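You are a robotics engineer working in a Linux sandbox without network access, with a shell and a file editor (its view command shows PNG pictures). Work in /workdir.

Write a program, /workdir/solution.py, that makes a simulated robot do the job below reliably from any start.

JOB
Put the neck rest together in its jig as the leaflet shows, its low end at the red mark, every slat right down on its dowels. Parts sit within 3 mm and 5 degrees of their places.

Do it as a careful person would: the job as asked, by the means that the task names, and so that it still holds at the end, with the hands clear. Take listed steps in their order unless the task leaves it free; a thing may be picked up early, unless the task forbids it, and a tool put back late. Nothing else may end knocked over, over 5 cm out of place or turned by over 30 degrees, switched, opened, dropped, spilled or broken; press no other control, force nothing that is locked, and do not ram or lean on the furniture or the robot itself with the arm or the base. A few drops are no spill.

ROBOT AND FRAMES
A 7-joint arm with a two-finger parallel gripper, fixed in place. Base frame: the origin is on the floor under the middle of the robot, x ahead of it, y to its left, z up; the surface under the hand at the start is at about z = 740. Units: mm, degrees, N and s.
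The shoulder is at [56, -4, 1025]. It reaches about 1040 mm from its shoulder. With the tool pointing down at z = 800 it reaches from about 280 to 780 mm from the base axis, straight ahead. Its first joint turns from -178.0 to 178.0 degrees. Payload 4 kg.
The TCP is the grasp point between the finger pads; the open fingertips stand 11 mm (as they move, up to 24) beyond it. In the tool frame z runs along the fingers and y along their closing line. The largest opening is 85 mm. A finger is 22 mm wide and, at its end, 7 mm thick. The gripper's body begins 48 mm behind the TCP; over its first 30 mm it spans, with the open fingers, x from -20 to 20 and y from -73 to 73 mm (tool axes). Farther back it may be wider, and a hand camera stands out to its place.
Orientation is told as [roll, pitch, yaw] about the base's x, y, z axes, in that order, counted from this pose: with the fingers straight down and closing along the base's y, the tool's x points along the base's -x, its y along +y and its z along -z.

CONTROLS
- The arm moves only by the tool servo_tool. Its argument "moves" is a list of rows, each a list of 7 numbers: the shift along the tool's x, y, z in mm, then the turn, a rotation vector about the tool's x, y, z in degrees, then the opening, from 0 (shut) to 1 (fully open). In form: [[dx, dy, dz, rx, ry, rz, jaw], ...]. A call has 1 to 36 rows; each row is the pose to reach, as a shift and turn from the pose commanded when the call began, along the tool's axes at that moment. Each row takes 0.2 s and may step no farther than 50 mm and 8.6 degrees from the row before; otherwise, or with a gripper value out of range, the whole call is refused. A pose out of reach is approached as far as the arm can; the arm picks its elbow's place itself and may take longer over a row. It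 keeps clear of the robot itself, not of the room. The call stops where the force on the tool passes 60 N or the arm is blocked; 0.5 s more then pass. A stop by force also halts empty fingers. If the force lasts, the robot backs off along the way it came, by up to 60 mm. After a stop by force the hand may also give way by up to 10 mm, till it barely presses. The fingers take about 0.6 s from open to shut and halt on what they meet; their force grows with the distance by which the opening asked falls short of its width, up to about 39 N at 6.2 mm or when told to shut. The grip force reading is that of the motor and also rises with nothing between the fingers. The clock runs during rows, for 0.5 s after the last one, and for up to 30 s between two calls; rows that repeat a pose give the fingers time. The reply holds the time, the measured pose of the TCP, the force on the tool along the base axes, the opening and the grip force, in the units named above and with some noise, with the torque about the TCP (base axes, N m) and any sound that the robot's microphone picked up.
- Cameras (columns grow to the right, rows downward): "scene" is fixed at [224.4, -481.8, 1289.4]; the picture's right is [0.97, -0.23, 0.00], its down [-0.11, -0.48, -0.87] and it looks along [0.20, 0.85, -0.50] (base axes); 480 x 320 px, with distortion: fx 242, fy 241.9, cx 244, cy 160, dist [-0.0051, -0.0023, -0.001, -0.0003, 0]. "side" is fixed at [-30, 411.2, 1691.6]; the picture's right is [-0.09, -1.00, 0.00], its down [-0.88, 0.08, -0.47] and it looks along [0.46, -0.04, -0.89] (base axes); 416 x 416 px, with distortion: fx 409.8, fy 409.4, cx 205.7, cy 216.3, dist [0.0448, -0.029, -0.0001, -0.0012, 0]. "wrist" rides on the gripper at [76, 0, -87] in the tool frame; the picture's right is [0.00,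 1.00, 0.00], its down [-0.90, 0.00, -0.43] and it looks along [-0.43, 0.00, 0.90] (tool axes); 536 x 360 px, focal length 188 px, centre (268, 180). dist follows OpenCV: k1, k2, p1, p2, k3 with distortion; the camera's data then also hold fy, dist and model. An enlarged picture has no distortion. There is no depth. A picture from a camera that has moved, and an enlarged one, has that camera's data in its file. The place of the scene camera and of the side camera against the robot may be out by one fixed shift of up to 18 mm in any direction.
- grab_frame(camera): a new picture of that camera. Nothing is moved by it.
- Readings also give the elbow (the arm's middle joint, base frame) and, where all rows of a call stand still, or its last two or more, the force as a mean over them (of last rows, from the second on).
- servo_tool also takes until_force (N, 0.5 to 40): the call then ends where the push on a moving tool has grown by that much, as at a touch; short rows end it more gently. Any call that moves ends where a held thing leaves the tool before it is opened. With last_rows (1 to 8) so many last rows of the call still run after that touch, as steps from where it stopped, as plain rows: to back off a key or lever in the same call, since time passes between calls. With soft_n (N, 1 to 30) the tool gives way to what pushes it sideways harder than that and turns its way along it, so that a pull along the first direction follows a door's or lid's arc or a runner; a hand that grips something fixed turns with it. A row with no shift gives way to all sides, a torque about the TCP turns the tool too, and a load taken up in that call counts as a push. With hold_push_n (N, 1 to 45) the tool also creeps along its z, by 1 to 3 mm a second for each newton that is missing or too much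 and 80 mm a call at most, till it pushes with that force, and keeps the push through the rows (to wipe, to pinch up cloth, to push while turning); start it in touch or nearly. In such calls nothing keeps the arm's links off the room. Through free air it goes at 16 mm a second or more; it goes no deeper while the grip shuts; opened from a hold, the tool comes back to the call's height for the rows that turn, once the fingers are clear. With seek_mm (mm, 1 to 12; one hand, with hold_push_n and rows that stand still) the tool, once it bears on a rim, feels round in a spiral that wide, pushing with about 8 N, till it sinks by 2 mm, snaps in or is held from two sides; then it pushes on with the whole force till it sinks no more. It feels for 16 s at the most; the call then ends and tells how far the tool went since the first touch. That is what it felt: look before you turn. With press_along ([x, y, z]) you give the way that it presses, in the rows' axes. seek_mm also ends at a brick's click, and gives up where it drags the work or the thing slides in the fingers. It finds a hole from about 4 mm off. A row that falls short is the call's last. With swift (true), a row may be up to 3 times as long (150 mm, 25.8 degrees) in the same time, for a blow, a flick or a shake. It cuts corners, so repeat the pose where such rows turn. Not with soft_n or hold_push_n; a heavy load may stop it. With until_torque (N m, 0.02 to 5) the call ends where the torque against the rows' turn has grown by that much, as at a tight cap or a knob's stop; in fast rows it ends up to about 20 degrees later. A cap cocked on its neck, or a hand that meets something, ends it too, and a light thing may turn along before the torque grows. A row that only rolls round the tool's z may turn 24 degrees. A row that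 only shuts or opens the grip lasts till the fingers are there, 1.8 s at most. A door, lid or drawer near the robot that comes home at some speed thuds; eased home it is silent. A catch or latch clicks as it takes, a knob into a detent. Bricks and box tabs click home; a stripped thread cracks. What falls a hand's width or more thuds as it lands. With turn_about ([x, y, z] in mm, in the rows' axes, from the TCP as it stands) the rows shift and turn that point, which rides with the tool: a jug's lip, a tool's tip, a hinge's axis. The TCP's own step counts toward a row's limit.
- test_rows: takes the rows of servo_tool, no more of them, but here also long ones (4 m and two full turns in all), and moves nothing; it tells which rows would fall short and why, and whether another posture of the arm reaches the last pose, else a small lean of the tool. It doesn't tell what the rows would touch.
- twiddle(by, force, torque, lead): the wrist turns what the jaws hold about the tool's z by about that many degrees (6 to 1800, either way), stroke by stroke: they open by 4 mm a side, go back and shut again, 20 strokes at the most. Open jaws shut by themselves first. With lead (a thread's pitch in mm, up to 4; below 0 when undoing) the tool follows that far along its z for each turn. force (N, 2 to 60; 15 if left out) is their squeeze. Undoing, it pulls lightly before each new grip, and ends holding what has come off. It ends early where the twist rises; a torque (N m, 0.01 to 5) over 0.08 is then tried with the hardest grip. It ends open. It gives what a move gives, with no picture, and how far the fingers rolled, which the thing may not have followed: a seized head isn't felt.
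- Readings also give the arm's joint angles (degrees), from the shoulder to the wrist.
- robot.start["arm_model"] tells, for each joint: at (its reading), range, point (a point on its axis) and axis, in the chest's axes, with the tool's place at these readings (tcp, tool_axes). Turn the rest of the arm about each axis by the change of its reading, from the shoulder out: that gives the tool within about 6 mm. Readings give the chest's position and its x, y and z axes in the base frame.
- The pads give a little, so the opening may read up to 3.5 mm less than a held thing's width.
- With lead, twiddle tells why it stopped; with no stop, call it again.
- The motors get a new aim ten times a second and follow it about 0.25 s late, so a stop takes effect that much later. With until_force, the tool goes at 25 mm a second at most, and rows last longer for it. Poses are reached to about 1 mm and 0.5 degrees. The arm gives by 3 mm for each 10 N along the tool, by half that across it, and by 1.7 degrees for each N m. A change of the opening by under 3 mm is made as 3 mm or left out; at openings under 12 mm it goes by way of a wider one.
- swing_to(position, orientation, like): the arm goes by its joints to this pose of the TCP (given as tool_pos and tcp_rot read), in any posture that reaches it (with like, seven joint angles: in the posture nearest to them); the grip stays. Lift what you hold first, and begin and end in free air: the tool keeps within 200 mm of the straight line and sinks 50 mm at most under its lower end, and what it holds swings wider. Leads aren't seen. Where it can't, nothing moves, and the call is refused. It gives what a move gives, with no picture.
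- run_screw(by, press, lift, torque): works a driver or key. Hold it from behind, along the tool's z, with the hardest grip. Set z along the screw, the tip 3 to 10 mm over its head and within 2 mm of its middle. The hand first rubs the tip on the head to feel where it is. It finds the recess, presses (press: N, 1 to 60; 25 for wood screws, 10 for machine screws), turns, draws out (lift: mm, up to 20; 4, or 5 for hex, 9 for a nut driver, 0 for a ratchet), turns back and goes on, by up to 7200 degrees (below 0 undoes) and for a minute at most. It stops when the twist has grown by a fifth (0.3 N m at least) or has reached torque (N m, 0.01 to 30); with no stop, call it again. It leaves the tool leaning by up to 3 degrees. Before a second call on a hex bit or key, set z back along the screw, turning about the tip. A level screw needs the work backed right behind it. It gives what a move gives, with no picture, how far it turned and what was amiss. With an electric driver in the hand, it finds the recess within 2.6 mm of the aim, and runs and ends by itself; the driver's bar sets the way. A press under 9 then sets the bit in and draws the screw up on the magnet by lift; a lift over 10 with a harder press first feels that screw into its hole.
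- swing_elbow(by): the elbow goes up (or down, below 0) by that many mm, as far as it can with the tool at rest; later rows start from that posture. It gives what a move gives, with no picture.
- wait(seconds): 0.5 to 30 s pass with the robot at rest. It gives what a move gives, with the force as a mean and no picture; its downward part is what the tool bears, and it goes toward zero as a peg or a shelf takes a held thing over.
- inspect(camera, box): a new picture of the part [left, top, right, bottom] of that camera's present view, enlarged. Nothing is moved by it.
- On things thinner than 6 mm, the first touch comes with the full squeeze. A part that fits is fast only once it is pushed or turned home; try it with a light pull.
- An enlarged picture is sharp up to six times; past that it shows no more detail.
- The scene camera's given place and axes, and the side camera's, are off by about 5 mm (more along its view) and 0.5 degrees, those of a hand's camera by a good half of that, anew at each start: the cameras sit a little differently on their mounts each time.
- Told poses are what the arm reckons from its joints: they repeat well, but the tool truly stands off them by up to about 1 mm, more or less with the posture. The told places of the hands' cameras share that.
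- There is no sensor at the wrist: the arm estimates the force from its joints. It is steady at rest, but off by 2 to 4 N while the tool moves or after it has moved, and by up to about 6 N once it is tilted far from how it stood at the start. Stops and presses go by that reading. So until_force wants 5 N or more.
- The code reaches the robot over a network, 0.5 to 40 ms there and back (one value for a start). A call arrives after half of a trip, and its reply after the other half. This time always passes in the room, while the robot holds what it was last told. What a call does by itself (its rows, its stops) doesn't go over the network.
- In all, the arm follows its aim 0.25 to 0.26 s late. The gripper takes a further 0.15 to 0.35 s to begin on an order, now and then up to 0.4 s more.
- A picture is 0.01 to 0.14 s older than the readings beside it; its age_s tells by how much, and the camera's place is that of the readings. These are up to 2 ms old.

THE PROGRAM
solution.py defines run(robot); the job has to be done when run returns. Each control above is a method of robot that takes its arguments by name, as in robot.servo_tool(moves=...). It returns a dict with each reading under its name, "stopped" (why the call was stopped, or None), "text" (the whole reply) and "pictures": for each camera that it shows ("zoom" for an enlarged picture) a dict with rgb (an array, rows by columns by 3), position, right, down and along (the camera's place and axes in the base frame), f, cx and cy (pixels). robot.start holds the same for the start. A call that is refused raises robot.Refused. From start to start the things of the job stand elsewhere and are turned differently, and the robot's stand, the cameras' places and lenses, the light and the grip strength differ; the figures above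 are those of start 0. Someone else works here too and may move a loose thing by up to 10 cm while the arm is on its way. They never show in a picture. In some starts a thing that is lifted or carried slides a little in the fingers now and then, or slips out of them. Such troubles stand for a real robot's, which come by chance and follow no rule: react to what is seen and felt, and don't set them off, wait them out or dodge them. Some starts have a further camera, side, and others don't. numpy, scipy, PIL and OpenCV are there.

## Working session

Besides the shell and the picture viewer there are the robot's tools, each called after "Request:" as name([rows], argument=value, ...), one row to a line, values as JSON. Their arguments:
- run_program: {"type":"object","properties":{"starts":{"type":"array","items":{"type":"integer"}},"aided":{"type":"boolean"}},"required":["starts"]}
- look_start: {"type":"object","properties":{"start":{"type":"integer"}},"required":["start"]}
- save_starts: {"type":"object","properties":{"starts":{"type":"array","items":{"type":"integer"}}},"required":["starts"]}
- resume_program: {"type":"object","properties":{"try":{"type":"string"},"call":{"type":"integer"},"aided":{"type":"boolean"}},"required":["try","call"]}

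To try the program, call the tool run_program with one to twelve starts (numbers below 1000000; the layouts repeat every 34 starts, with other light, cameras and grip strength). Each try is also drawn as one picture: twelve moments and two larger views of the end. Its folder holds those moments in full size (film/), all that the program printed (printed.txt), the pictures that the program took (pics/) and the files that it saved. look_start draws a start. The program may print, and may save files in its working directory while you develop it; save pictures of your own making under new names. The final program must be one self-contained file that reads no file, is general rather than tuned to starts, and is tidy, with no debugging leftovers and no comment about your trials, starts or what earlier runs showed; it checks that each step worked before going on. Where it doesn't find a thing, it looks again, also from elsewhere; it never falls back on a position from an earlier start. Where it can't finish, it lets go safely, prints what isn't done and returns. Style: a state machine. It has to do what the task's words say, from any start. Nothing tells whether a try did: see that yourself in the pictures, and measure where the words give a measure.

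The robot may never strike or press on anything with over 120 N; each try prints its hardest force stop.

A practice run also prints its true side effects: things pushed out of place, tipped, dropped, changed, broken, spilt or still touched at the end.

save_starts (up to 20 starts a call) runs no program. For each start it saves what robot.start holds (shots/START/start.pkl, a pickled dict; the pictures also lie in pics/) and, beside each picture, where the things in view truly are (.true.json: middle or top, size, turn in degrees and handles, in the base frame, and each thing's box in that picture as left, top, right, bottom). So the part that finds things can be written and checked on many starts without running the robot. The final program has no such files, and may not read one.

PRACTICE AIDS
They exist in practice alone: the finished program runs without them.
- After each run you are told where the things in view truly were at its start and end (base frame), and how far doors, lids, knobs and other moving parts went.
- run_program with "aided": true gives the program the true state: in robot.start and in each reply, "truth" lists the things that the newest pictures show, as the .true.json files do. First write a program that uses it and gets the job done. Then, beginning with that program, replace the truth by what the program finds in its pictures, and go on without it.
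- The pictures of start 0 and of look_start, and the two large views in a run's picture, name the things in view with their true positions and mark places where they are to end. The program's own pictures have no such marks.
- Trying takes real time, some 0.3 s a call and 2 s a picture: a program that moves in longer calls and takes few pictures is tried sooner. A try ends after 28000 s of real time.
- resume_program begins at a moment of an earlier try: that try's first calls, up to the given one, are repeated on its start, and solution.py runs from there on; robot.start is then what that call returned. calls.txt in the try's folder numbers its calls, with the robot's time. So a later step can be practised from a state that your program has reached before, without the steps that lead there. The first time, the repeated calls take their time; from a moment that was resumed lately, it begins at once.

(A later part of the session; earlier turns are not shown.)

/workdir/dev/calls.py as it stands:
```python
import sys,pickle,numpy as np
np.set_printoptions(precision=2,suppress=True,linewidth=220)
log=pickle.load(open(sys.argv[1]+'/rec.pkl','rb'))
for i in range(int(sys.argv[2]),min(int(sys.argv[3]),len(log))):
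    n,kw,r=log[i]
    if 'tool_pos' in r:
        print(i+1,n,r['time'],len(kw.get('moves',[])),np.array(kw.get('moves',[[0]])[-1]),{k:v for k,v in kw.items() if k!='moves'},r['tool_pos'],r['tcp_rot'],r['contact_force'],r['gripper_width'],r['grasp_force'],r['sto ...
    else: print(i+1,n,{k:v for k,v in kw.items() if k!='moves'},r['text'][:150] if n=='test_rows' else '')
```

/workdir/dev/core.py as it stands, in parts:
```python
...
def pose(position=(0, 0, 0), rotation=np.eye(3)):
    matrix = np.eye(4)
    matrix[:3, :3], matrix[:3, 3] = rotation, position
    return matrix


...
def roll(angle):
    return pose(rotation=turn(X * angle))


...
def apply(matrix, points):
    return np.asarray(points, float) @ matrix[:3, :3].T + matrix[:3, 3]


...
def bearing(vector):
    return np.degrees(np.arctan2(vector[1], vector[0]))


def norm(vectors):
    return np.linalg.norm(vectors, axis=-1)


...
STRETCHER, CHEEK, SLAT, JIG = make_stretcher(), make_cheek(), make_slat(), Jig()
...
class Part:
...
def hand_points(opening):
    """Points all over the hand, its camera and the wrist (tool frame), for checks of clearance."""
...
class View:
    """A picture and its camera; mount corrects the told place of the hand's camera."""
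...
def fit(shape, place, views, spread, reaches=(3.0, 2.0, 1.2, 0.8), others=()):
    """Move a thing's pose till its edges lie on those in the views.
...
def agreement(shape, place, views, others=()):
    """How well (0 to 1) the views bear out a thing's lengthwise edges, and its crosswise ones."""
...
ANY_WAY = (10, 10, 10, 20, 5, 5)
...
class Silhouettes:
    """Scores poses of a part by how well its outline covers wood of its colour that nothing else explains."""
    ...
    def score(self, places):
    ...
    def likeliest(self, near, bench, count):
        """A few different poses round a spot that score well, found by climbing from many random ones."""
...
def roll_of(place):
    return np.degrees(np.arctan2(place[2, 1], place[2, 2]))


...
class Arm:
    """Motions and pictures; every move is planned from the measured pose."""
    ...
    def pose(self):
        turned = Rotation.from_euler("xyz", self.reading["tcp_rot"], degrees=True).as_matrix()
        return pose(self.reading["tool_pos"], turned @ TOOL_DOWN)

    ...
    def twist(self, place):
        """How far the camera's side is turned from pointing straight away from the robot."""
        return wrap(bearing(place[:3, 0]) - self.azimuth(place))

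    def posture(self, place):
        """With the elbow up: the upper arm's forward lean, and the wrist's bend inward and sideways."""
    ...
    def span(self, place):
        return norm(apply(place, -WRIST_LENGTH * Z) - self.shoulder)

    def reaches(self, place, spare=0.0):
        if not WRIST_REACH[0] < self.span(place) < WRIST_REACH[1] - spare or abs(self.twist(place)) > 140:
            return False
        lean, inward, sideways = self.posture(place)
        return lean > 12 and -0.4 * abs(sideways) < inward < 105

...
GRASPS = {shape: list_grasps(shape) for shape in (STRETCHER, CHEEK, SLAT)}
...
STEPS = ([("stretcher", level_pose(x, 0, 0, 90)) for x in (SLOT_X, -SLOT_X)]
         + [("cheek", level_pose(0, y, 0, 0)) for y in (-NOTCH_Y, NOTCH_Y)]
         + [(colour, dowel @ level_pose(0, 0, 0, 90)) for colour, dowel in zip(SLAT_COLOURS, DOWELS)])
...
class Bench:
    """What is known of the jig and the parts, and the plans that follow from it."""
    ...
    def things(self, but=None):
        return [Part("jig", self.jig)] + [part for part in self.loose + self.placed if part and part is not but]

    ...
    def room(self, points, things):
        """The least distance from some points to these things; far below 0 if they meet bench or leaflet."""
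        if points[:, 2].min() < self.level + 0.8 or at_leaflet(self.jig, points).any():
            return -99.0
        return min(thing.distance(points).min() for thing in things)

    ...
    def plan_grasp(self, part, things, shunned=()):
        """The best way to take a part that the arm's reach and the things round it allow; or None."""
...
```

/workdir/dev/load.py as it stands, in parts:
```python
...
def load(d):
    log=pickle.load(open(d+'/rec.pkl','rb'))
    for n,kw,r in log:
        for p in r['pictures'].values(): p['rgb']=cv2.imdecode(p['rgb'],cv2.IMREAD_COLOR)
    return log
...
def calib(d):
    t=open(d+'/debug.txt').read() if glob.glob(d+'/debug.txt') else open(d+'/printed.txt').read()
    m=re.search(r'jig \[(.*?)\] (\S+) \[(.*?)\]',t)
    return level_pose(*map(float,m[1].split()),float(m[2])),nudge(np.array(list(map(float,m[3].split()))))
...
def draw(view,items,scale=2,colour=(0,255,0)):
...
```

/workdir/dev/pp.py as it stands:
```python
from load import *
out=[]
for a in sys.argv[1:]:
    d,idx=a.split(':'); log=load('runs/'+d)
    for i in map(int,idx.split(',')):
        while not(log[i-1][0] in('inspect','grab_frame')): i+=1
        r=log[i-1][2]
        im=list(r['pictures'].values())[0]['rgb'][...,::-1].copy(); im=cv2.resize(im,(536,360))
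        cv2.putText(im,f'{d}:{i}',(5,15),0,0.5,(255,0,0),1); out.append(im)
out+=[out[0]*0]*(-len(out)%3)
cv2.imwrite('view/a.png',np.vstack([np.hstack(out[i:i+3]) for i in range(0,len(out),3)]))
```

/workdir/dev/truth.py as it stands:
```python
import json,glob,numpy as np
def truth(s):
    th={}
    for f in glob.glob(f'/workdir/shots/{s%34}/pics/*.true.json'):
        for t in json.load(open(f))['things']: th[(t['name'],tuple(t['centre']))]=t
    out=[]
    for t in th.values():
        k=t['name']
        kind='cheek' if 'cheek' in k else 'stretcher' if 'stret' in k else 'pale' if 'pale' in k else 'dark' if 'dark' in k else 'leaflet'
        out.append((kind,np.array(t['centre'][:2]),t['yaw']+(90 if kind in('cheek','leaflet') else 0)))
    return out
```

```bash
cd /workdir && grep -v -E "confirm|  flat|survey|truth|review|route|elbow" runs/023_start7/debug.txt | cut -c1-200 | sed -n '19,34p'; ls runs/023_start17/*.pkl; python3 dev/pp.py 023_start17:301,304,306,331,335 023_start7:66; python3 dev/calls.py runs/023_start17 295 307 | cut -c1-200
```

```text
[62] == step 0 stretcher [429.43 172.98 747.49] roll 90.0 hand [-64.09  24.1   14.  ] [ 0.17 -0.98 -0.  ] 32.0 57.6 False 90 90
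[64] approach [ 0.22 -0.    0.1   0.   -0.05 -0.  ] 0.42 [62.5, 13.3, 35.0, 131.6, -6.8, 28.5, -21.2]
[66] approach [ 0.   -0.   -0.39  0.   -0.24  0.  ] 0.0 [44.5, 28.8, 17.6, 134.5, -24.0, 9.7, -4.3]
[74] == step 0 stretcher [428.92 172.69 747.49] roll 90.0 hand [-64.09  24.1   14.  ] [ 0.17 -0.98 -0.  ] 32.0 57.25 False 90 90
[76] approach [ 0.83 -0.   -0.21  0.   -0.06  0.  ] 0.42 [61.3, 13.3, 33.4, 131.9, -5.6, 27.9, -22.3]
[78] approach [ 0.   -0.   -0.28  0.   -0.08  0.  ] 0.0 [45.1, 28.7, 17.8, 134.5, -21.9, 9.7, -7.0]
[86] == step 0 stretcher [429.05 172.55 747.49] roll 90.0 hand [-64.09  24.1   14.  ] [ 0.17 -0.98 -0.  ] 32.0 57.25 False 90 90
[88] approach [ 0.7  -0.   -0.38  0.   -0.26  0.  ] 0.43 [43.6, 12.4, 12.1, 131.1, 5.4, 28.1, -34.6]
[90] approach [-0.   -0.   -0.19  0.   -0.04  0.  ] 0.0 [39.5, 28.3, 10.5, 134.0, -0.3, 9.2, -28.3]
[97] == step 0 stretcher [429.28 172.62 747.49] roll 90.0 hand [-64.09  24.1   14.  ] [ 0.17 -0.98 -0.  ] 32.0 57.24 False 90 90
[99] approach [ 0.27 -0.   -0.16  0.   -0.07 -0.  ] 0.39 [56.0, 12.7, 26.8, 131.3, -2.0, 28.5, -26.5]
[101] approach [ 0.   -0.   -0.41  0.   -0.27  0.  ] 0.0 [42.1, 28.4, 14.3, 134.2, -12.7, 9.6, -15.5]
[109] == step 0 stretcher [429.43 172.66 747.49] roll 90.0 hand [-64.09  24.1   14.  ] [ 0.17 -0.98 -0.  ] 32.0 57.54 False 90 90
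[111] approach [ 0.3  -0.   -0.4   0.   -0.04  0.  ] 0.36 [59.0, 12.9, 30.4, 131.5, -3.9, 28.3, -24.5]
[113] approach [ 0.   -0.   -0.37  0.   -0.3   0.  ] 0.0 [43.6, 28.6, 16.1, 134.4, -18.7, 9.4, -9.7]
[121] == step 0 stretcher [429.23 172.77 747.49] roll 90.0 hand [-64.09  24.1   14.  ] [ 0.17 -0.98 -0.  ] 32.0 57.24 False 90 90
runs/023_start17/astray_146_cheek.pkl
runs/023_start17/astray_185_pale.pkl
runs/023_start17/astray_224_dark.pkl
runs/023_start17/astray_306_pale.pkl
runs/023_start17/astray_310_pale.pkl
runs/023_start17/astray_314_pale.pkl
runs/023_start17/astray_318_pale.pkl
runs/023_start17/astray_322_pale.pkl
runs/023_start17/astray_327_pale.pkl
runs/023_start17/astray_331_pale.pkl
runs/023_start17/astray_335_pale.pkl
runs/023_start17/astray_49_stretcher.pkl
runs/023_start17/astray_642_pale.pkl
runs/023_start17/astray_86_stretcher.pkl
runs/023_start17/rec.pkl
296 servo_tool 640.0 26 [  56.15 -309.6   -85.12  -12.04   17.35   92.22    0.43] {} [481.6, 422.9, 880.9] [-22.9, 16.6, 128.3] [1.7, 1.0, 0.6] 37.2 0.1 None
297 servo_tool 641.4 4 [0.   0.   0.   0.   0.   0.   0.44] {} [481.6, 423.0, 881.0] [-22.9, 16.6, 128.3] [1.7, 1.0, 0.6] 37.2 0.0 None
298 servo_tool 642.9 4 [0.   0.   0.   0.   0.   0.   0.53] {} [481.8, 423.1, 880.1] [-22.9, 16.6, 128.3] [2.3, 0.2, 0.4] 45.2 0.1 None
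299 servo_tool 644.2 4 [ 12.32   0.   -38.06   0.     0.     0.     0.53] {} [470.9, 412.2, 917.9] [-23.0, 16.5, 128.3] [0.0, 0.1, -0.8] 45.2 0.0 None
300 swing_elbow 646.2 0 [0] {'by': 200} [471.4, 412.2, 917.8] [-22.9, 16.6, 128.3] [1.9, 0.6, 0.1] 45.2 0.0 None
301 servo_tool 650.4 18 [ -82.87   24.93 -156.45   -6.41    3.14  -39.29    0.47] {} [332.7, 452.9, 1022.5] [-0.1, 28.0, 168.9] [0.4, 2.2, 0.1] 40.0 0.0 None
302 inspect {'camera': 'wrist', 'box': [109, 0, 431, 216]} 
303 servo_tool 654.7 19 [118.35  68.64  22.87  18.91 -14.78 -52.2    0.47] {} [432.7, 364.0, 1058.1] [0.3, 12.0, -135.3] [-0.9, 0.6, 0.1] 40.0 0.0 None
304 inspect {'camera': 'wrist', 'box': [102, 0, 432, 221]} 
305 servo_tool 659.1 19 [-17.74 133.94  32.87  19.01  14.9  -51.43   0.47] {} [519.4, 261.2, 1022.1] [0.0, 28.4, -81.1] [-0.3, 1.0, 0.8] 40.0 0.0 None
306 inspect {'camera': 'wrist', 'box': [103, 0, 424, 216]} 
307 servo_tool 676.1 24 [ 431.52 -340.44  102.97  -19.42   -8.28   50.22    0.47] {} [115.1, 629.7, 1136.3] [-2.1, 18.1, -135.4] [-0.6, 0.1, 0.5] 40.0 0.0 None
```

View /workdir/view/a.png

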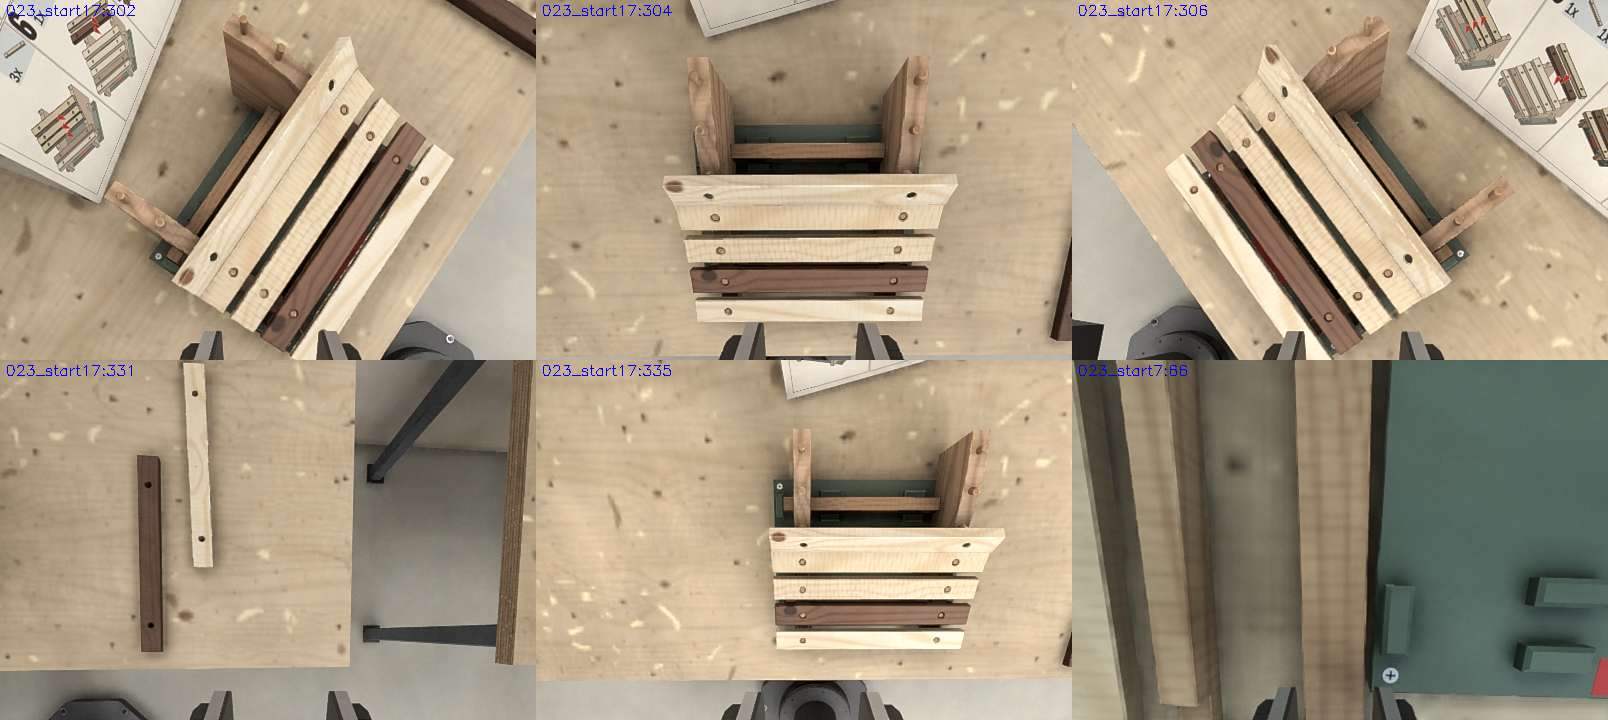

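```bash
cd /workdir && cat >> dev/load.py <<'P'
def case(f):
    d=f.rsplit('/',1)[0]
    if d not in _logs: _logs.clear(); _logs[d]=load(d)
    log=_logs[d]; jig,m=calib(d)
    ids,kind,near,level,known,res=pickle.load(open(f,'rb'))
    vs=[View(list(log[i][2]['pictures'].values())[0],m,40) for i in ids]
    class R: start=log[0][2]
    arm=Arm(R); b=Bench(arm,jig); known=[Part(*k) for k in known]
    for p in known[1:]:
        k=[i for i,(kk,pl) in enumerate(STEPS) if norm(Part(kk,jig@pl).middle-p.middle)<4]
        if k: b.placed[k[0]]=p
        else: b.loose.append(p)
    T=[t for i in ids for t in log[i][2].get('truth',[])]
    return vs,kind,near,level,known,res,b,T
_logs={}
P
cat > dev/t11.py <<'P'
from load import *
vs,kind,near,level,known,res,b,T=case('runs/023_start17/astray_335_pale.pkl')
true=res
part=Part(kind,res); b.loose.append(part); th=b.things(but=part)
print(b.plan_grasp(part,th))
for g in GRASPS[SLAT]:
    tool=part.pose@g.hand; lv=(part.pose@roll(-g.taken_at))[2,2]
    if lv>0.6 and abs(g.hand[0,3])<25 and g.taken_at: print(g.taken_at,g.hand[:3,2],round(b.arm.span(tool)),np.round(b.arm.posture(tool)),round(b.arm.twist(tool)),b.arm.reaches(tool),b.room(apply(tool,hand_points(g.width+6)),th))
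vs,kind,near,level,known,res,b,T=case('runs/023_start17/astray_306_pale.pkl')
S=Silhouettes(vs,kind,known)
p=fit(SLAT,true,vs,ANY_WAY,(3,2),known); print(agreement(SLAT,p,vs,known),S.score(p[None]))
gs=S.likeliest(near,level,6)
for g in gs: print(g[:3,3],bearing(g[:3,0]),g[2,0],roll_of(g),S.score(g[None]))
cv2.imwrite('view/a.png',np.vstack([np.hstack([draw(v,[(SLAT,p),(SLAT,gs[0],(255,0,0))],1) for v in vs]),np.hstack([cv2.cvtColor((i*255).astype(np.uint8),cv2.COLOR_GRAY2BGR) for i in S.inner])]))
P
python3 dev/t11.py
```

```text
None
90 [ 0.31 -0.95 -0.  ] 813 [ 86. 135. -14.] -78 False 13.922503833951293
90 [-0.31 -0.95 -0.  ] 816 [ 86. 135.  13.] 80 False 13.937957254002638
90 [ 0.42 -0.91 -0.  ] 809 [ 86. 136. -19.] -74 False 13.913439838332856
90 [-0.42 -0.91 -0.  ] 813 [ 86. 136.  18.] 76 False 13.928209002050792
90 [ 0.31 -0.95 -0.  ] 815 [ 86. 135. -13.] -79 False 13.913699443993536
90 [-0.31 -0.95 -0.  ] 814 [ 86. 135.  13.] 79 False 13.929152360179804
90 [ 0.31 -0.95 -0.  ] 812 [ 86. 135. -14.] -77 False 13.931308511198246
90 [-0.31 -0.95 -0.  ] 818 [ 86. 135.  12.] 81 False 13.946762434160247
90 [ 0.17 -0.98 -0.  ] 816 [ 85. 134.  -8.] -83 False 13.929348976357222
90 [-0.17 -0.98 -0.  ] 818 [ 85. 134.   7.] 85 False 13.94530214163355
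90 [ 0.53 -0.85 -0.  ] 804 [ 87. 136. -24.] -69 False 13.901647119348883
90 [-0.53 -0.85 -0.  ] 808 [ 87. 137.  23.] 71 False 13.915511996725938
90 [ 0.42 -0.91 -0.  ] 811 [ 86. 136. -18.] -75 False 13.904634948473035
90 [-0.42 -0.91 -0.  ] 811 [ 86. 136.  19.] 74 False 13.919403631374358
90 [ 0.42 -0.91 -0.  ] 808 [ 86. 135. -20.] -73 False 13.92224501503629
90 [-0.42 -0.91 -0.  ] 815 [ 86. 136.  17.] 77 False 13.937014658659894
90 [ 0.17 -0.98 -0.  ] 817 [ 85. 134.  -7.] -84 False 13.920544963111327
90 [-0.17 -0.98 -0.  ] 817 [ 85. 134.   7.] 84 False 13.936497607627917
90 [ 0.17 -0.98 -0.  ] 816 [ 85. 134.  -8.] -82 False 13.938153277227075
90 [-0.17 -0.98 -0.  ] 819 [ 85. 135.   6.] 86 False 13.954106962277073
90 [ 0.03 -1.   -0.  ] 817 [ 85. 134.  -2.] -88 False 13.932319907677272
90 [-0.03 -1.   -0.  ] 817 [ 85. 134.   1.] 90 False 13.948462662445547
90 [ 0.53 -0.85 -0.  ] 807 [ 87. 137. -23.] -70 False 13.892841578285145
90 [-0.53 -0.85 -0.  ] 806 [ 87. 137.  24.] 70 False 13.906706005188362
90 [ 0.53 -0.85 -0.  ] 802 [ 87. 136. -25.] -68 False 13.910452946675228
90 [-0.53 -0.85 -0.  ] 811 [ 87. 137.  22.] 72 False 13.924318273671465
90 [ 0.64 -0.77 -0.  ] 796 [ 89. 138. -30.] -63 False 13.182888871766266
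90 [-0.64 -0.77 -0.  ] 801 [ 89. 138.  29.] 65 False 13.38789973602303
90 [ 0.03 -1.   -0.  ] 817 [ 85. 134.  -1.] -89 False 13.923516056750572
90 [-0.03 -1.   -0.  ] 817 [ 85. 134.   2.] 89 False 13.939658284308186
90 [ 0.03 -1.   -0.  ] 817 [ 85. 134.  -2.] -87 False 13.941124046371975
90 [-0.03 -1.   -0.  ] 818 [ 85. 134.   0.] 91 False 13.957267327352715
90 [-0.42 -0.91 -0.  ] 807 [ 86. 135.  20.] 72 False 13.902527472114548
90 [ 0.42 -0.91 -0.  ] 805 [ 86. 135. -21.] -70 False 13.93912240350325
90 [-0.64 -0.77 -0.  ] 798 [ 89. 138.  29.] 63 False 13.369385605317504
90 [ 0.64 -0.77 -0.  ] 793 [ 89. 138. -30.] -62 False 13.19380104766374
90 [ 0.74 -0.67 -0.  ] 786 [ 91. 140. -36.] -56 False 10.068549370651663
90 [-0.74 -0.67 -0.  ] 793 [ 91. 140.  34.] 58 False 7.161166586025871
90 [-0.53 -0.85 -0.  ] 801 [ 87. 136.  25.] 67 False 13.889828654476842
90 [ 0.53 -0.85 -0.  ] 797 [ 87. 136. -26.] -66 False 13.92733158054662
90 [-0.74 -0.67 -0.  ] 789 [ 91. 140.  35.] 57 False 9.37893933973127
90 [ 0.74 -0.67 -0.  ] 783 [ 91. 139. -36.] -55 False 7.9249629935342245
90 [-0.64 -0.77 -0.  ] 792 [ 89. 137.  31.] 61 False 13.871950411386182
90 [ 0.64 -0.77 -0.  ] 788 [ 89. 137. -32.] -59 False 13.910744133376005
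90 [-0.74 -0.67 -0.  ] 782 [ 91. 139.  36.] 54 False 11.866305321247793
90 [ 0.74 -0.67 -0.  ] 777 [ 91. 139. -37.] -52 False 11.69943567175308
(np.float64(0.6332781873519644), np.float64(0.6063692176655321)) [0.37]
[357.9  281.47 779.82] 150.92013698445143 -0.5709831488213729 29.266304054967716 [0.51]
[343.6  265.3  751.58] 146.31574071913346 -0.4974989936832567 96.06856315748382 [0.5]
[329.05 304.98 761.75] 120.18575348718302 0.611133807984849 -54.1363206472642 [0.5]
[343.84 286.85 749.68] 112.7245001063493 0.6658463074869858 -16.868383993778345 [0.5]
[340.54 266.99 748.35] -29.719066549876217 0.5224874213198815 -122.11304371335153 [0.5]
[332.01 267.85 738.32] 120.8561761317311 0.5717475661573723 134.61251192460398 [0.5]
```

View /workdir/view/a.png

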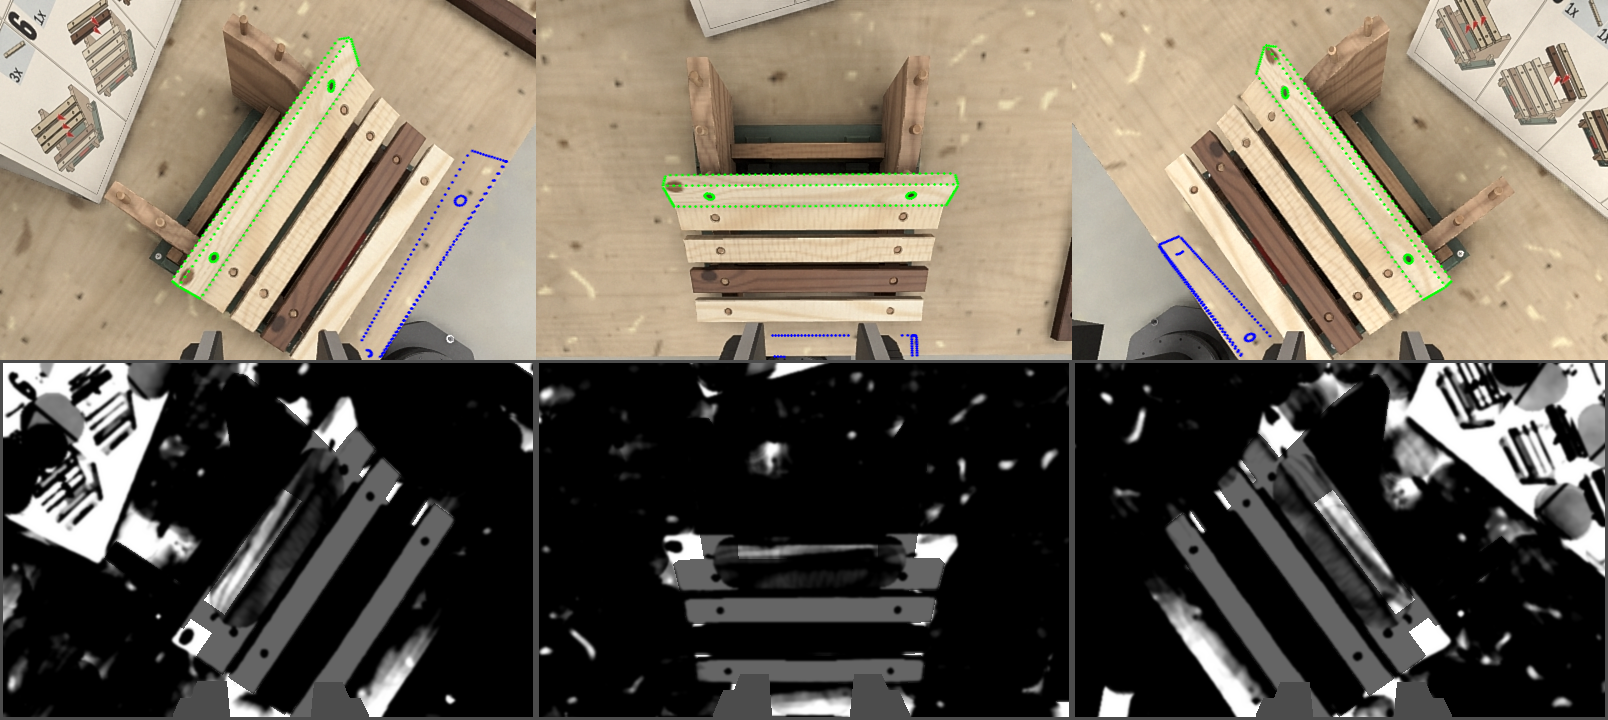

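```bash
cd /workdir && grep -v -E "confirm|  flat|survey|review|route|elbow|in place|rediscover" runs/023_start2/debug.txt | grep -B7 -A1 "TROUBLE take" | cut -c1-220; echo ....;  grep -v -E "confirm|  flat|survey|review|route|elbow|in place|rediscover" runs/021_start6/debug.txt | grep -B7 -A1 "TROUBLE take" | cut -c1-220; echo ....; grep -v -E "confirm|  flat|survey|review|route|elbow|in place|rediscover" runs/023_start27/debug.txt | grep -B7 -A3 -E "TROUBLE (take|carry)" | cut -c1-220; echo ....; grep -E "fell short" runs/023_start17/debug.txt | sed 's/contact_force.*joint angles/ /' | cut -c1-420
```

```text
....
....
....
[384] TROUBLE put_down a move fell short time: 861.0 | tool_pos: [276.6, 607.8, 777.5] | tcp_rot: [0.7, 22.6, -134.3] |  : [67.8, 51.8, -14.2, 85.6, 46.7, 31.6, -67.2] | elbow: [190.0, 303.1, 1286.0] | joints allow a turn about the tool's z of: [190.0, -260.0] | chest position: [-0.1, -0.1, 1024.6] | chest axes: [[1.0, 0.0, 0.0], [0.0, 1.0, 0.0], [0.0, 0.0, 1.0]]
[567] TROUBLE insert a move fell short time: 1176.8 | tool_pos: [485.8, 425.4, 885.5] | tcp_rot: [-23.8, 16.9, 128.1] |  : [82.3, 43.2, 43.8, 93.5, -13.7, 32.1, -90.7] | elbow: [105.9, 288.1, 1327.9] | joints allow a turn about the tool's z of: [120.0, -330.0] | chest position: [-0.2, -0.3, 1024.7] | chest axes: [[1.0, 0.0, 0.0004], [0.0, 1.0, 0.0003], [-0.0004, -0.0003, 1.0]] | stops so far: 1, the hardest at 62 N
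[569] fell short time: 1185.9 | tool_pos: [635.8, 210.2, 778.2] | tcp_rot: [0.8, 17.3, -164.3] |  : [13.8, 48.7, -12.5, 90.0, 26.5, 27.0, -27.3] | elbow: [367.9, 70.0, 1303.1] | joints allow a turn about the tool's z of: [220.0, -230.0] | chest position: [0.1, 0.0, 1024.7] | chest axes: [[1.0, 0.0, 0.0], [0.0, 1.0, 0.0], [0.0, 0.0, 1.0]] | stops so far: 1, the hardest at 62 N
[594] TROUBLE insert a move fell short time: 1232.8 | tool_pos: [484.1, 424.5, 883.0] | tcp_rot: [-23.8, 17.7, 127.6] |  : [81.5, 42.9, 41.1, 93.5, -8.2, 31.8, -95.9] | elbow: [109.8, 284.9, 1330.0] | joints allow a turn about the tool's z of: [120.0, -330.0] | chest position: [-0.4, -0.4, 1024.7] | chest axes: [[1.0, 0.0, 0.0005], [0.0, 1.0, 0.0004], [-0.0005, -0.0004, 1.0]] | stops so far: 1, the hardest at 62 N
[596] fell short time: 1242.2 | tool_pos: [639.7, 212.4, 775.5] | tcp_rot: [0.0, 18.5, -164.9] |  : [8.7, 50.4, -20.8, 90.3, 39.9, 27.7, -38.1] | elbow: [380.0, 43.1, 1295.1] | joints allow a turn about the tool's z of: [220.0, -230.0] | chest position: [0.1, 0.0, 1024.7] | chest axes: [[1.0, 0.0, 0.0], [0.0, 1.0, 0.0], [0.0, 0.0, 1.0]] | stops so far: 1, the hardest at 62 N
```

```bash
cd /workdir && F="confirm|  flat|\] survey|\] review|\] route|\] elbow|\] in place|rediscover"; grep -v -E "$F" runs/023_start2/debug.txt | grep -B7 -A1 "TROUBLE take" | cut -c1-200; echo ....;  grep -v -E "$F" runs/021_start6/debug.txt | grep -B7 -A1 "TROUBLE take" | cut -c1-200; echo ....; grep -v -E "$F" runs/023_start27/debug.txt | grep -B7 -A3 -E "TROUBLE (take|carry)" | cut -c1-200;  python3 dev/calls.py runs/023_start17 373 386 | cut -c1-250;  python3 dev/calls.py runs/023_start17 563 571 | cut -c1-250
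```

```text
[278] approach [-0.13 -0.47 -0.    0.    0.    0.11] 0.53 [-5.3, 28.7, -18.1, 105.4, -3.5, 32.3, 38.0]
[280] approach [-0.28 -0.04  0.    0.    0.   -0.07] 0.49 [0.5, 41.9, -14.9, 103.8, -0.9, 20.4, 35.3]
[282] down [ 0.11  0.38 -0.13 -0.25  0.2  -0.15] 40.0
[283] shut 28.8 29.5 [ 0.02  0.31 -0.06 -0.25  0.2  -0.15]
[284] taken [ 1.05 -0.31  0.    0.   -0.   -0.03] 0.74
[284] HELD pale [579.42 156.61 746.96] 44.87 0.0
[284]    truth pale drilled slat in part [-0.73 -0.13  1.04] in tool [-0.36  0.14 -1.22] 45.0 0
[285] TROUBLE take the part slipped out of the fingers time: 661.9 | tool_pos: [574.2, 151.1, 784.1] | tcp_rot: [0.3, 18.2, -135.0] | contact_force: [0.6, -1.2, -0.5] | mean force: [0.5, -1.44, -0.31]
[293] == step 6 pale [577.86 157.77 743.54] roll 7.64 hand [-7.26  0.   31.25] [ 0.31 -0.   -0.95] 39.0 3.25 True 0 0
--
[331] approach [ 0.41 -0.04 -0.   -0.   -0.   -0.03] 0.6 [67.4, 30.4, 4.7, 99.8, -8.7, 32.1, 13.1]
[333] approach [ 0.26  0.26  0.   -0.   -0.    0.07] 0.53 [67.2, 43.9, 4.0, 96.1, -11.8, 22.8, 15.1]
[335] down [-0.03  0.22  0.14 -0.3   0.2   0.01] 40.0
[336] shut 28.8 29.9 [-0.06  0.22  0.23 -0.3   0.2   0.01]
[337] taken [-0.53  0.16  0.   -0.    0.   -0.04] 0.75
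[337] HELD pale [304.99 543.9  747.07] -110.22 0.47
[337]    truth pale drilled slat in part [0.84 0.32 0.93] in tool [-0.51  0.33 -1.14] 70.0 0
[338] TROUBLE take the part slipped out of the fingers time: 770.6 | tool_pos: [302.4, 536.8, 783.9] | tcp_rot: [0.3, 18.2, -110.2] | contact_force: [1.1, -2.2, -1.9] | mean force: [0.98, -2.18, -1.05
[345] == step 7 pale [305.8  543.84 739.69] roll 0.0 hand [ 7.26 -0.   31.25] [-0.31  0.   -0.95] 39.0 3.52 True 0 0
....
[122] approach [ 0.36 -0.25  0.55 -0.    0.16  0.07] 0.29 [33.4, 39.2, 21.4, 69.1, -13.8, 65.8, -77.8]
[124] approach [-0.64 -0.21  0.42 -0.    0.29  0.13] 0.2 [31.8, 47.6, 19.1, 74.2, -16.7, 52.3, -75.4]
[125] down [-0.13 -0.33 -0.22  0.08  0.04  0.21] 18.0
[126] shut 8.1 40.0 [-0.17 -0.26 -0.34  0.08  0.04  0.21]
[127] taken [ 0.54 -0.08  0.19 -0.    0.05  0.02] 0.19
[127] HELD cheek [636.58 246.05 797.64] 45.42 65.07
[127]    truth dowelled cheek in part [ 1.01 -0.73 -2.3 ] in tool [-2.06 -0.06  1.61] -45.0 66
[128] TROUBLE take the part slipped out of the fingers time: 301.6 | tool_pos: [642.4, 227.7, 842.4] | tcp_rot: [-8.4, 1.6, 114.8] | contact_force: [0.8, -2.1, -0.5] | mean force: [0.44, -2.24, -0.28]
[135] == step 2 cheek [601.41 281.43 776.75] roll 66.36 hand [29.51 18.36 95.88] [ 0.14 -0.93 -0.35] 18.0 17.29 False 90 0
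[138] approach [ 0.81 -0.84  1.9  -0.   -0.51 -0.22] 0.17 [35.0, 45.2, 31.6, 59.4, -24.9, 72.0, -72.5]
[140] approach [ 1.17 -0.56  1.26 -0.   -0.46 -0.2 ] 0.17 [34.0, 53.2, 28.9, 63.9, -27.7, 60.2, -70.8]
[142] down [-0.14 -0.32 -0.43  0.29 -0.15 -0.01] 18.0
[143] shut 0.0 31.9 [-0.14 -0.32 -0.43  0.29 -0.15 -0.01]
[143] TROUBLE take the fingers did not shut on the part time: 340.3 | tool_pos: [682.2, 242.8, 832.7] | tcp_rot: [-9.3, -0.2, 113.6] | contact_force: [-1.9, 0.1, -1.0] | mean force: [-1.48, -0.18, -0.
[151] == step 2 cheek [601.18 281.83 778.67] roll 72.26 hand [29.51 18.36 95.88] [ 0.14 -0.93 -0.35] 18.0 17.04 False 90 0
....
[153] approach [ 0.24  0.08 -0.13  0.   -0.03 -0.02] 0.37 [62.0, 39.3, -12.2, 69.0, 20.7, 70.7, 37.2]
[155] approach [-0.21 -0.2   0.35  0.   -0.01 -0.01] 0.33 [61.0, 46.0, -9.1, 76.3, 21.9, 56.3, 36.0]
[156] down [ 0.3  -0.28  0.44  0.03  0.02 -0.19] 18.5
[157] shut 8.0 28.7 [ 0.34  0.1   0.31  0.04  0.01 -0.09]
[158] taken [ 0.04  0.25 -0.44  0.   -0.01 -0.  ] 0.31
[158] HELD cheek [352.8  530.25 798.15] 44.82 60.04
[158]    truth dowelled cheek in part [-0.04  0.41 -1.02] in tool [ 1.02 -0.42 -0.03] -45.0 62
[159] TROUBLE carry_aside there is no free spot for the part time: 366.2 | tool_pos: [355.7, 513.3, 843.3] | tcp_rot: [10.8, -6.0, -65.4] | contact_force: [0.3, 2.3, -1.6] | mean force: [0.27, 2.4, -2
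[162] set [61.5, 49.1, -7.8, 78.3, 23.6, 50.9, 33.3]
[162] HELD cheek [355.54 528.06 781.15] 44.12 59.64
[162]    truth dowelled cheek in part [-1.1   8.88  2.37] in tool [ 0.92 -0.13 -9.2 ] 134.0 90
--
[293] astray pale [437.74 387.76 806.33] -76.78 29.96 possible 1.0 sil [0.73] [0.48 0.46 0.46 0.46 0.46 0.46]
[293] == step 6 pale [437.74 387.76 806.33] roll 29.96 hand [42.26 -0.   27.75] [-0.31  0.   -0.95] 39.0 9.29 True 0 0
[295] approach [ 0.58  0.52 -0.55 -0.08 -0.11 -0.19] 0.54 [69.2, 14.5, 10.4, 115.7, 32.2, 33.6, 29.3]
[297] approach [-0.7  -0.11  0.36  0.03  0.04  0.07] 0.41 [67.2, 28.6, 16.6, 116.8, 37.1, 16.8, 24.9]
[299] down [ 0.42  0.59  0.04  0.05  0.11 -0.31] 39.9
[300] shut 28.7 29.1 [ 0.46  0.46  0.08 -0.35  0.47 -0.12]
[301] taken [-0.98  0.31  0.23  0.03  0.04  0.08] 0.0
[301] TROUBLE take the part does not lie in the fingers as planned time: 718.9 | tool_pos: [432.0, 354.8, 843.5] | tcp_rot: [28.4, -3.9, -67.7] | contact_force: [-2.1, -1.3, -2.9] | mean force: [-1.93
[310] == step 6 pale [437.88 387.98 806.45] roll 31.4 hand [42.26 -0.   31.25] [-0.31  0.   -0.95] 39.0 10.67 True 0 0
[312] approach [ 0.44  0.58 -0.54 -0.06 -0.08 -0.13] 0.51 [83.2, 14.0, 26.3, 118.0, 28.3, 30.1, 32.7]
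[314] approach [-0.48  0.03  0.18 -0.01 -0.01 -0.02] 0.41 [74.8, 29.6, 26.6, 118.6, 26.6, 11.8, 34.7]
374 inspect {'camera': 'wrist', 'box': [107, 0, 428, 216]} 
375 servo_tool 849.9 10 [-8.18 -0.17 19.65  0.    0.    0.    0.  ] {'until_force': 7} [276.8, 607.3, 766.1] [0.4, 22.7, -134.5] [-0.1, -1.7, 5.2] 29.2 26.4 None
376 servo_tool 851.1 3 [-1.11 -0.02  2.65  0.    0.    0.    0.  ] {'until_force': 7} [276.8, 607.3, 766.1] [0.3, 22.7, -134.5] [-0.4, -3.0, 8.1] 29.2 25.8 None
377 servo_tool 852.2 3 [-1.1  -0.01  2.63  0.    0.    0.    0.  ] {'until_force': 7} [276.8, 607.2, 766.0] [0.2, 22.7, -134.5] [-1.0, -5.2, 12.5] 29.2 25.8 None
378 servo_tool 853.3 3 [-1.05 -0.01  2.52  0.    0.    0.    0.  ] {'until_force': 7} [276.8, 607.2, 766.0] [0.2, 22.8, -134.5] [-1.6, -7.3, 17.0] 29.2 26.1 None
379 servo_tool 854.4 3 [-0.97 -0.01  2.31  0.    0.    0.    0.  ] {'until_force': 7} [276.8, 607.2, 765.9] [0.1, 22.8, -134.5] [-2.2, -8.5, 19.8] 29.2 25.8 None
380 servo_tool 855.4 2 [-0.93 -0.    2.2   0.    0.    0.    0.  ] {'until_force': 7} [276.8, 607.2, 765.9] [0.1, 22.9, -134.5] [-2.8, -10.6, 24.2] 29.2 25.2 None
381 servo_tool 856.3 2 [-0.84 -0.    1.99  0.    0.    0.    0.  ] {'until_force': 7} [276.8, 607.2, 765.9] [0.1, 22.9, -134.5] [-3.3, -11.9, 27.2] 29.2 25.7 None
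382 servo_tool 857.2 2 [-0.84 -0.    1.99  0.    0.    0.    0.  ] {'until_force': 7} [276.8, 607.2, 765.9] [0.1, 23.0, -134.5] [-3.7, -13.1, 30.1] 29.2 25.6 None
383 servo_tool 859.5 4 [0.   0.   0.   0.   0.   0.   0.41] {} [277.1, 608.2, 765.3] [0.0, 23.0, -134.6] [-0.2, 0.4, 1.4] 35.2 0.4 None
384 servo_tool 861.0 5 [ 12.5    0.   -29.46   0.     0.     0.     0.41] {} [276.6, 607.8, 777.5] [0.7, 22.6, -134.3] [0.1, 0.2, -1.5] 35.2 0.0 None
385 servo_tool 862.4 4 [ 15.37   0.   -36.93   0.     0.     0.     0.41] {} [276.7, 607.3, 817.5] [0.7, 22.7, -134.4] [-0.4, 0.3, -1.9] 35.2 0.0 None
386 servo_tool 865.9 15 [ -40.5   -80.39 -240.63  -12.43    5.     27.7     0.47] {} [126.3, 572.5, 1023.1] [-0.1, 28.0, -165.1] [0.8, -0.1, -0.9] 40.0 0.1 None
564 servo_tool 1170.3 4 [  5.    0.  -15.2  -0.    0.   -0.    0. ] {} [637.9, 209.0, 783.6] [0.4, 18.2, -164.0] [0.3, 0.8, -3.0] 29.2 26.0 None
565 servo_tool 1175.6 24 [ -55.62 -247.81 -122.38    0.18   11.3    62.9     0.  ] {} [483.3, 423.1, 885.3] [-23.0, 17.0, 128.3] [0.1, -0.1, 6.8] 28.8 25.9 None
566 inspect {'camera': 'wrist', 'box': [108, 0, 430, 216]} 
567 servo_tool 1176.8 3 [-3.66  2.62  8.97 -0.3  -0.08 -0.23  0.  ] {} [485.8, 425.4, 885.5] [-23.8, 16.9, 128.1] [-1.9, -3.2, 18.5] 28.8 25.7 None
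568 swing_elbow 1180.7 0 [0] {'by': 200} [485.1, 425.3, 885.1] [-23.5, 16.7, 128.3] [-1.5, -3.0, 17.6] 28.8 26.1 None
569 servo_tool 1185.9 23 [224.07  76.04 147.32  -1.22 -11.47 -62.77   0.  ] {} [635.8, 210.2, 778.2] [0.8, 17.3, -164.3] [0.4, -0.7, -0.2] 28.8 25.5 None
570 swing_elbow 1186.7 0 [0] {'by': 200} [635.8, 210.2, 778.4] [0.8, 17.4, -164.3] [0.4, -0.7, -0.3] 28.8 26.1 None
571 servo_tool 1188.4 6 [  7.34  -1.46 -10.97   0.33   0.8    0.13   0.  ] {} [639.1, 213.2, 791.3] [0.5, 17.7, -164.4] [1.5, 0.0, -1.1] 28.8 25.8 None
```

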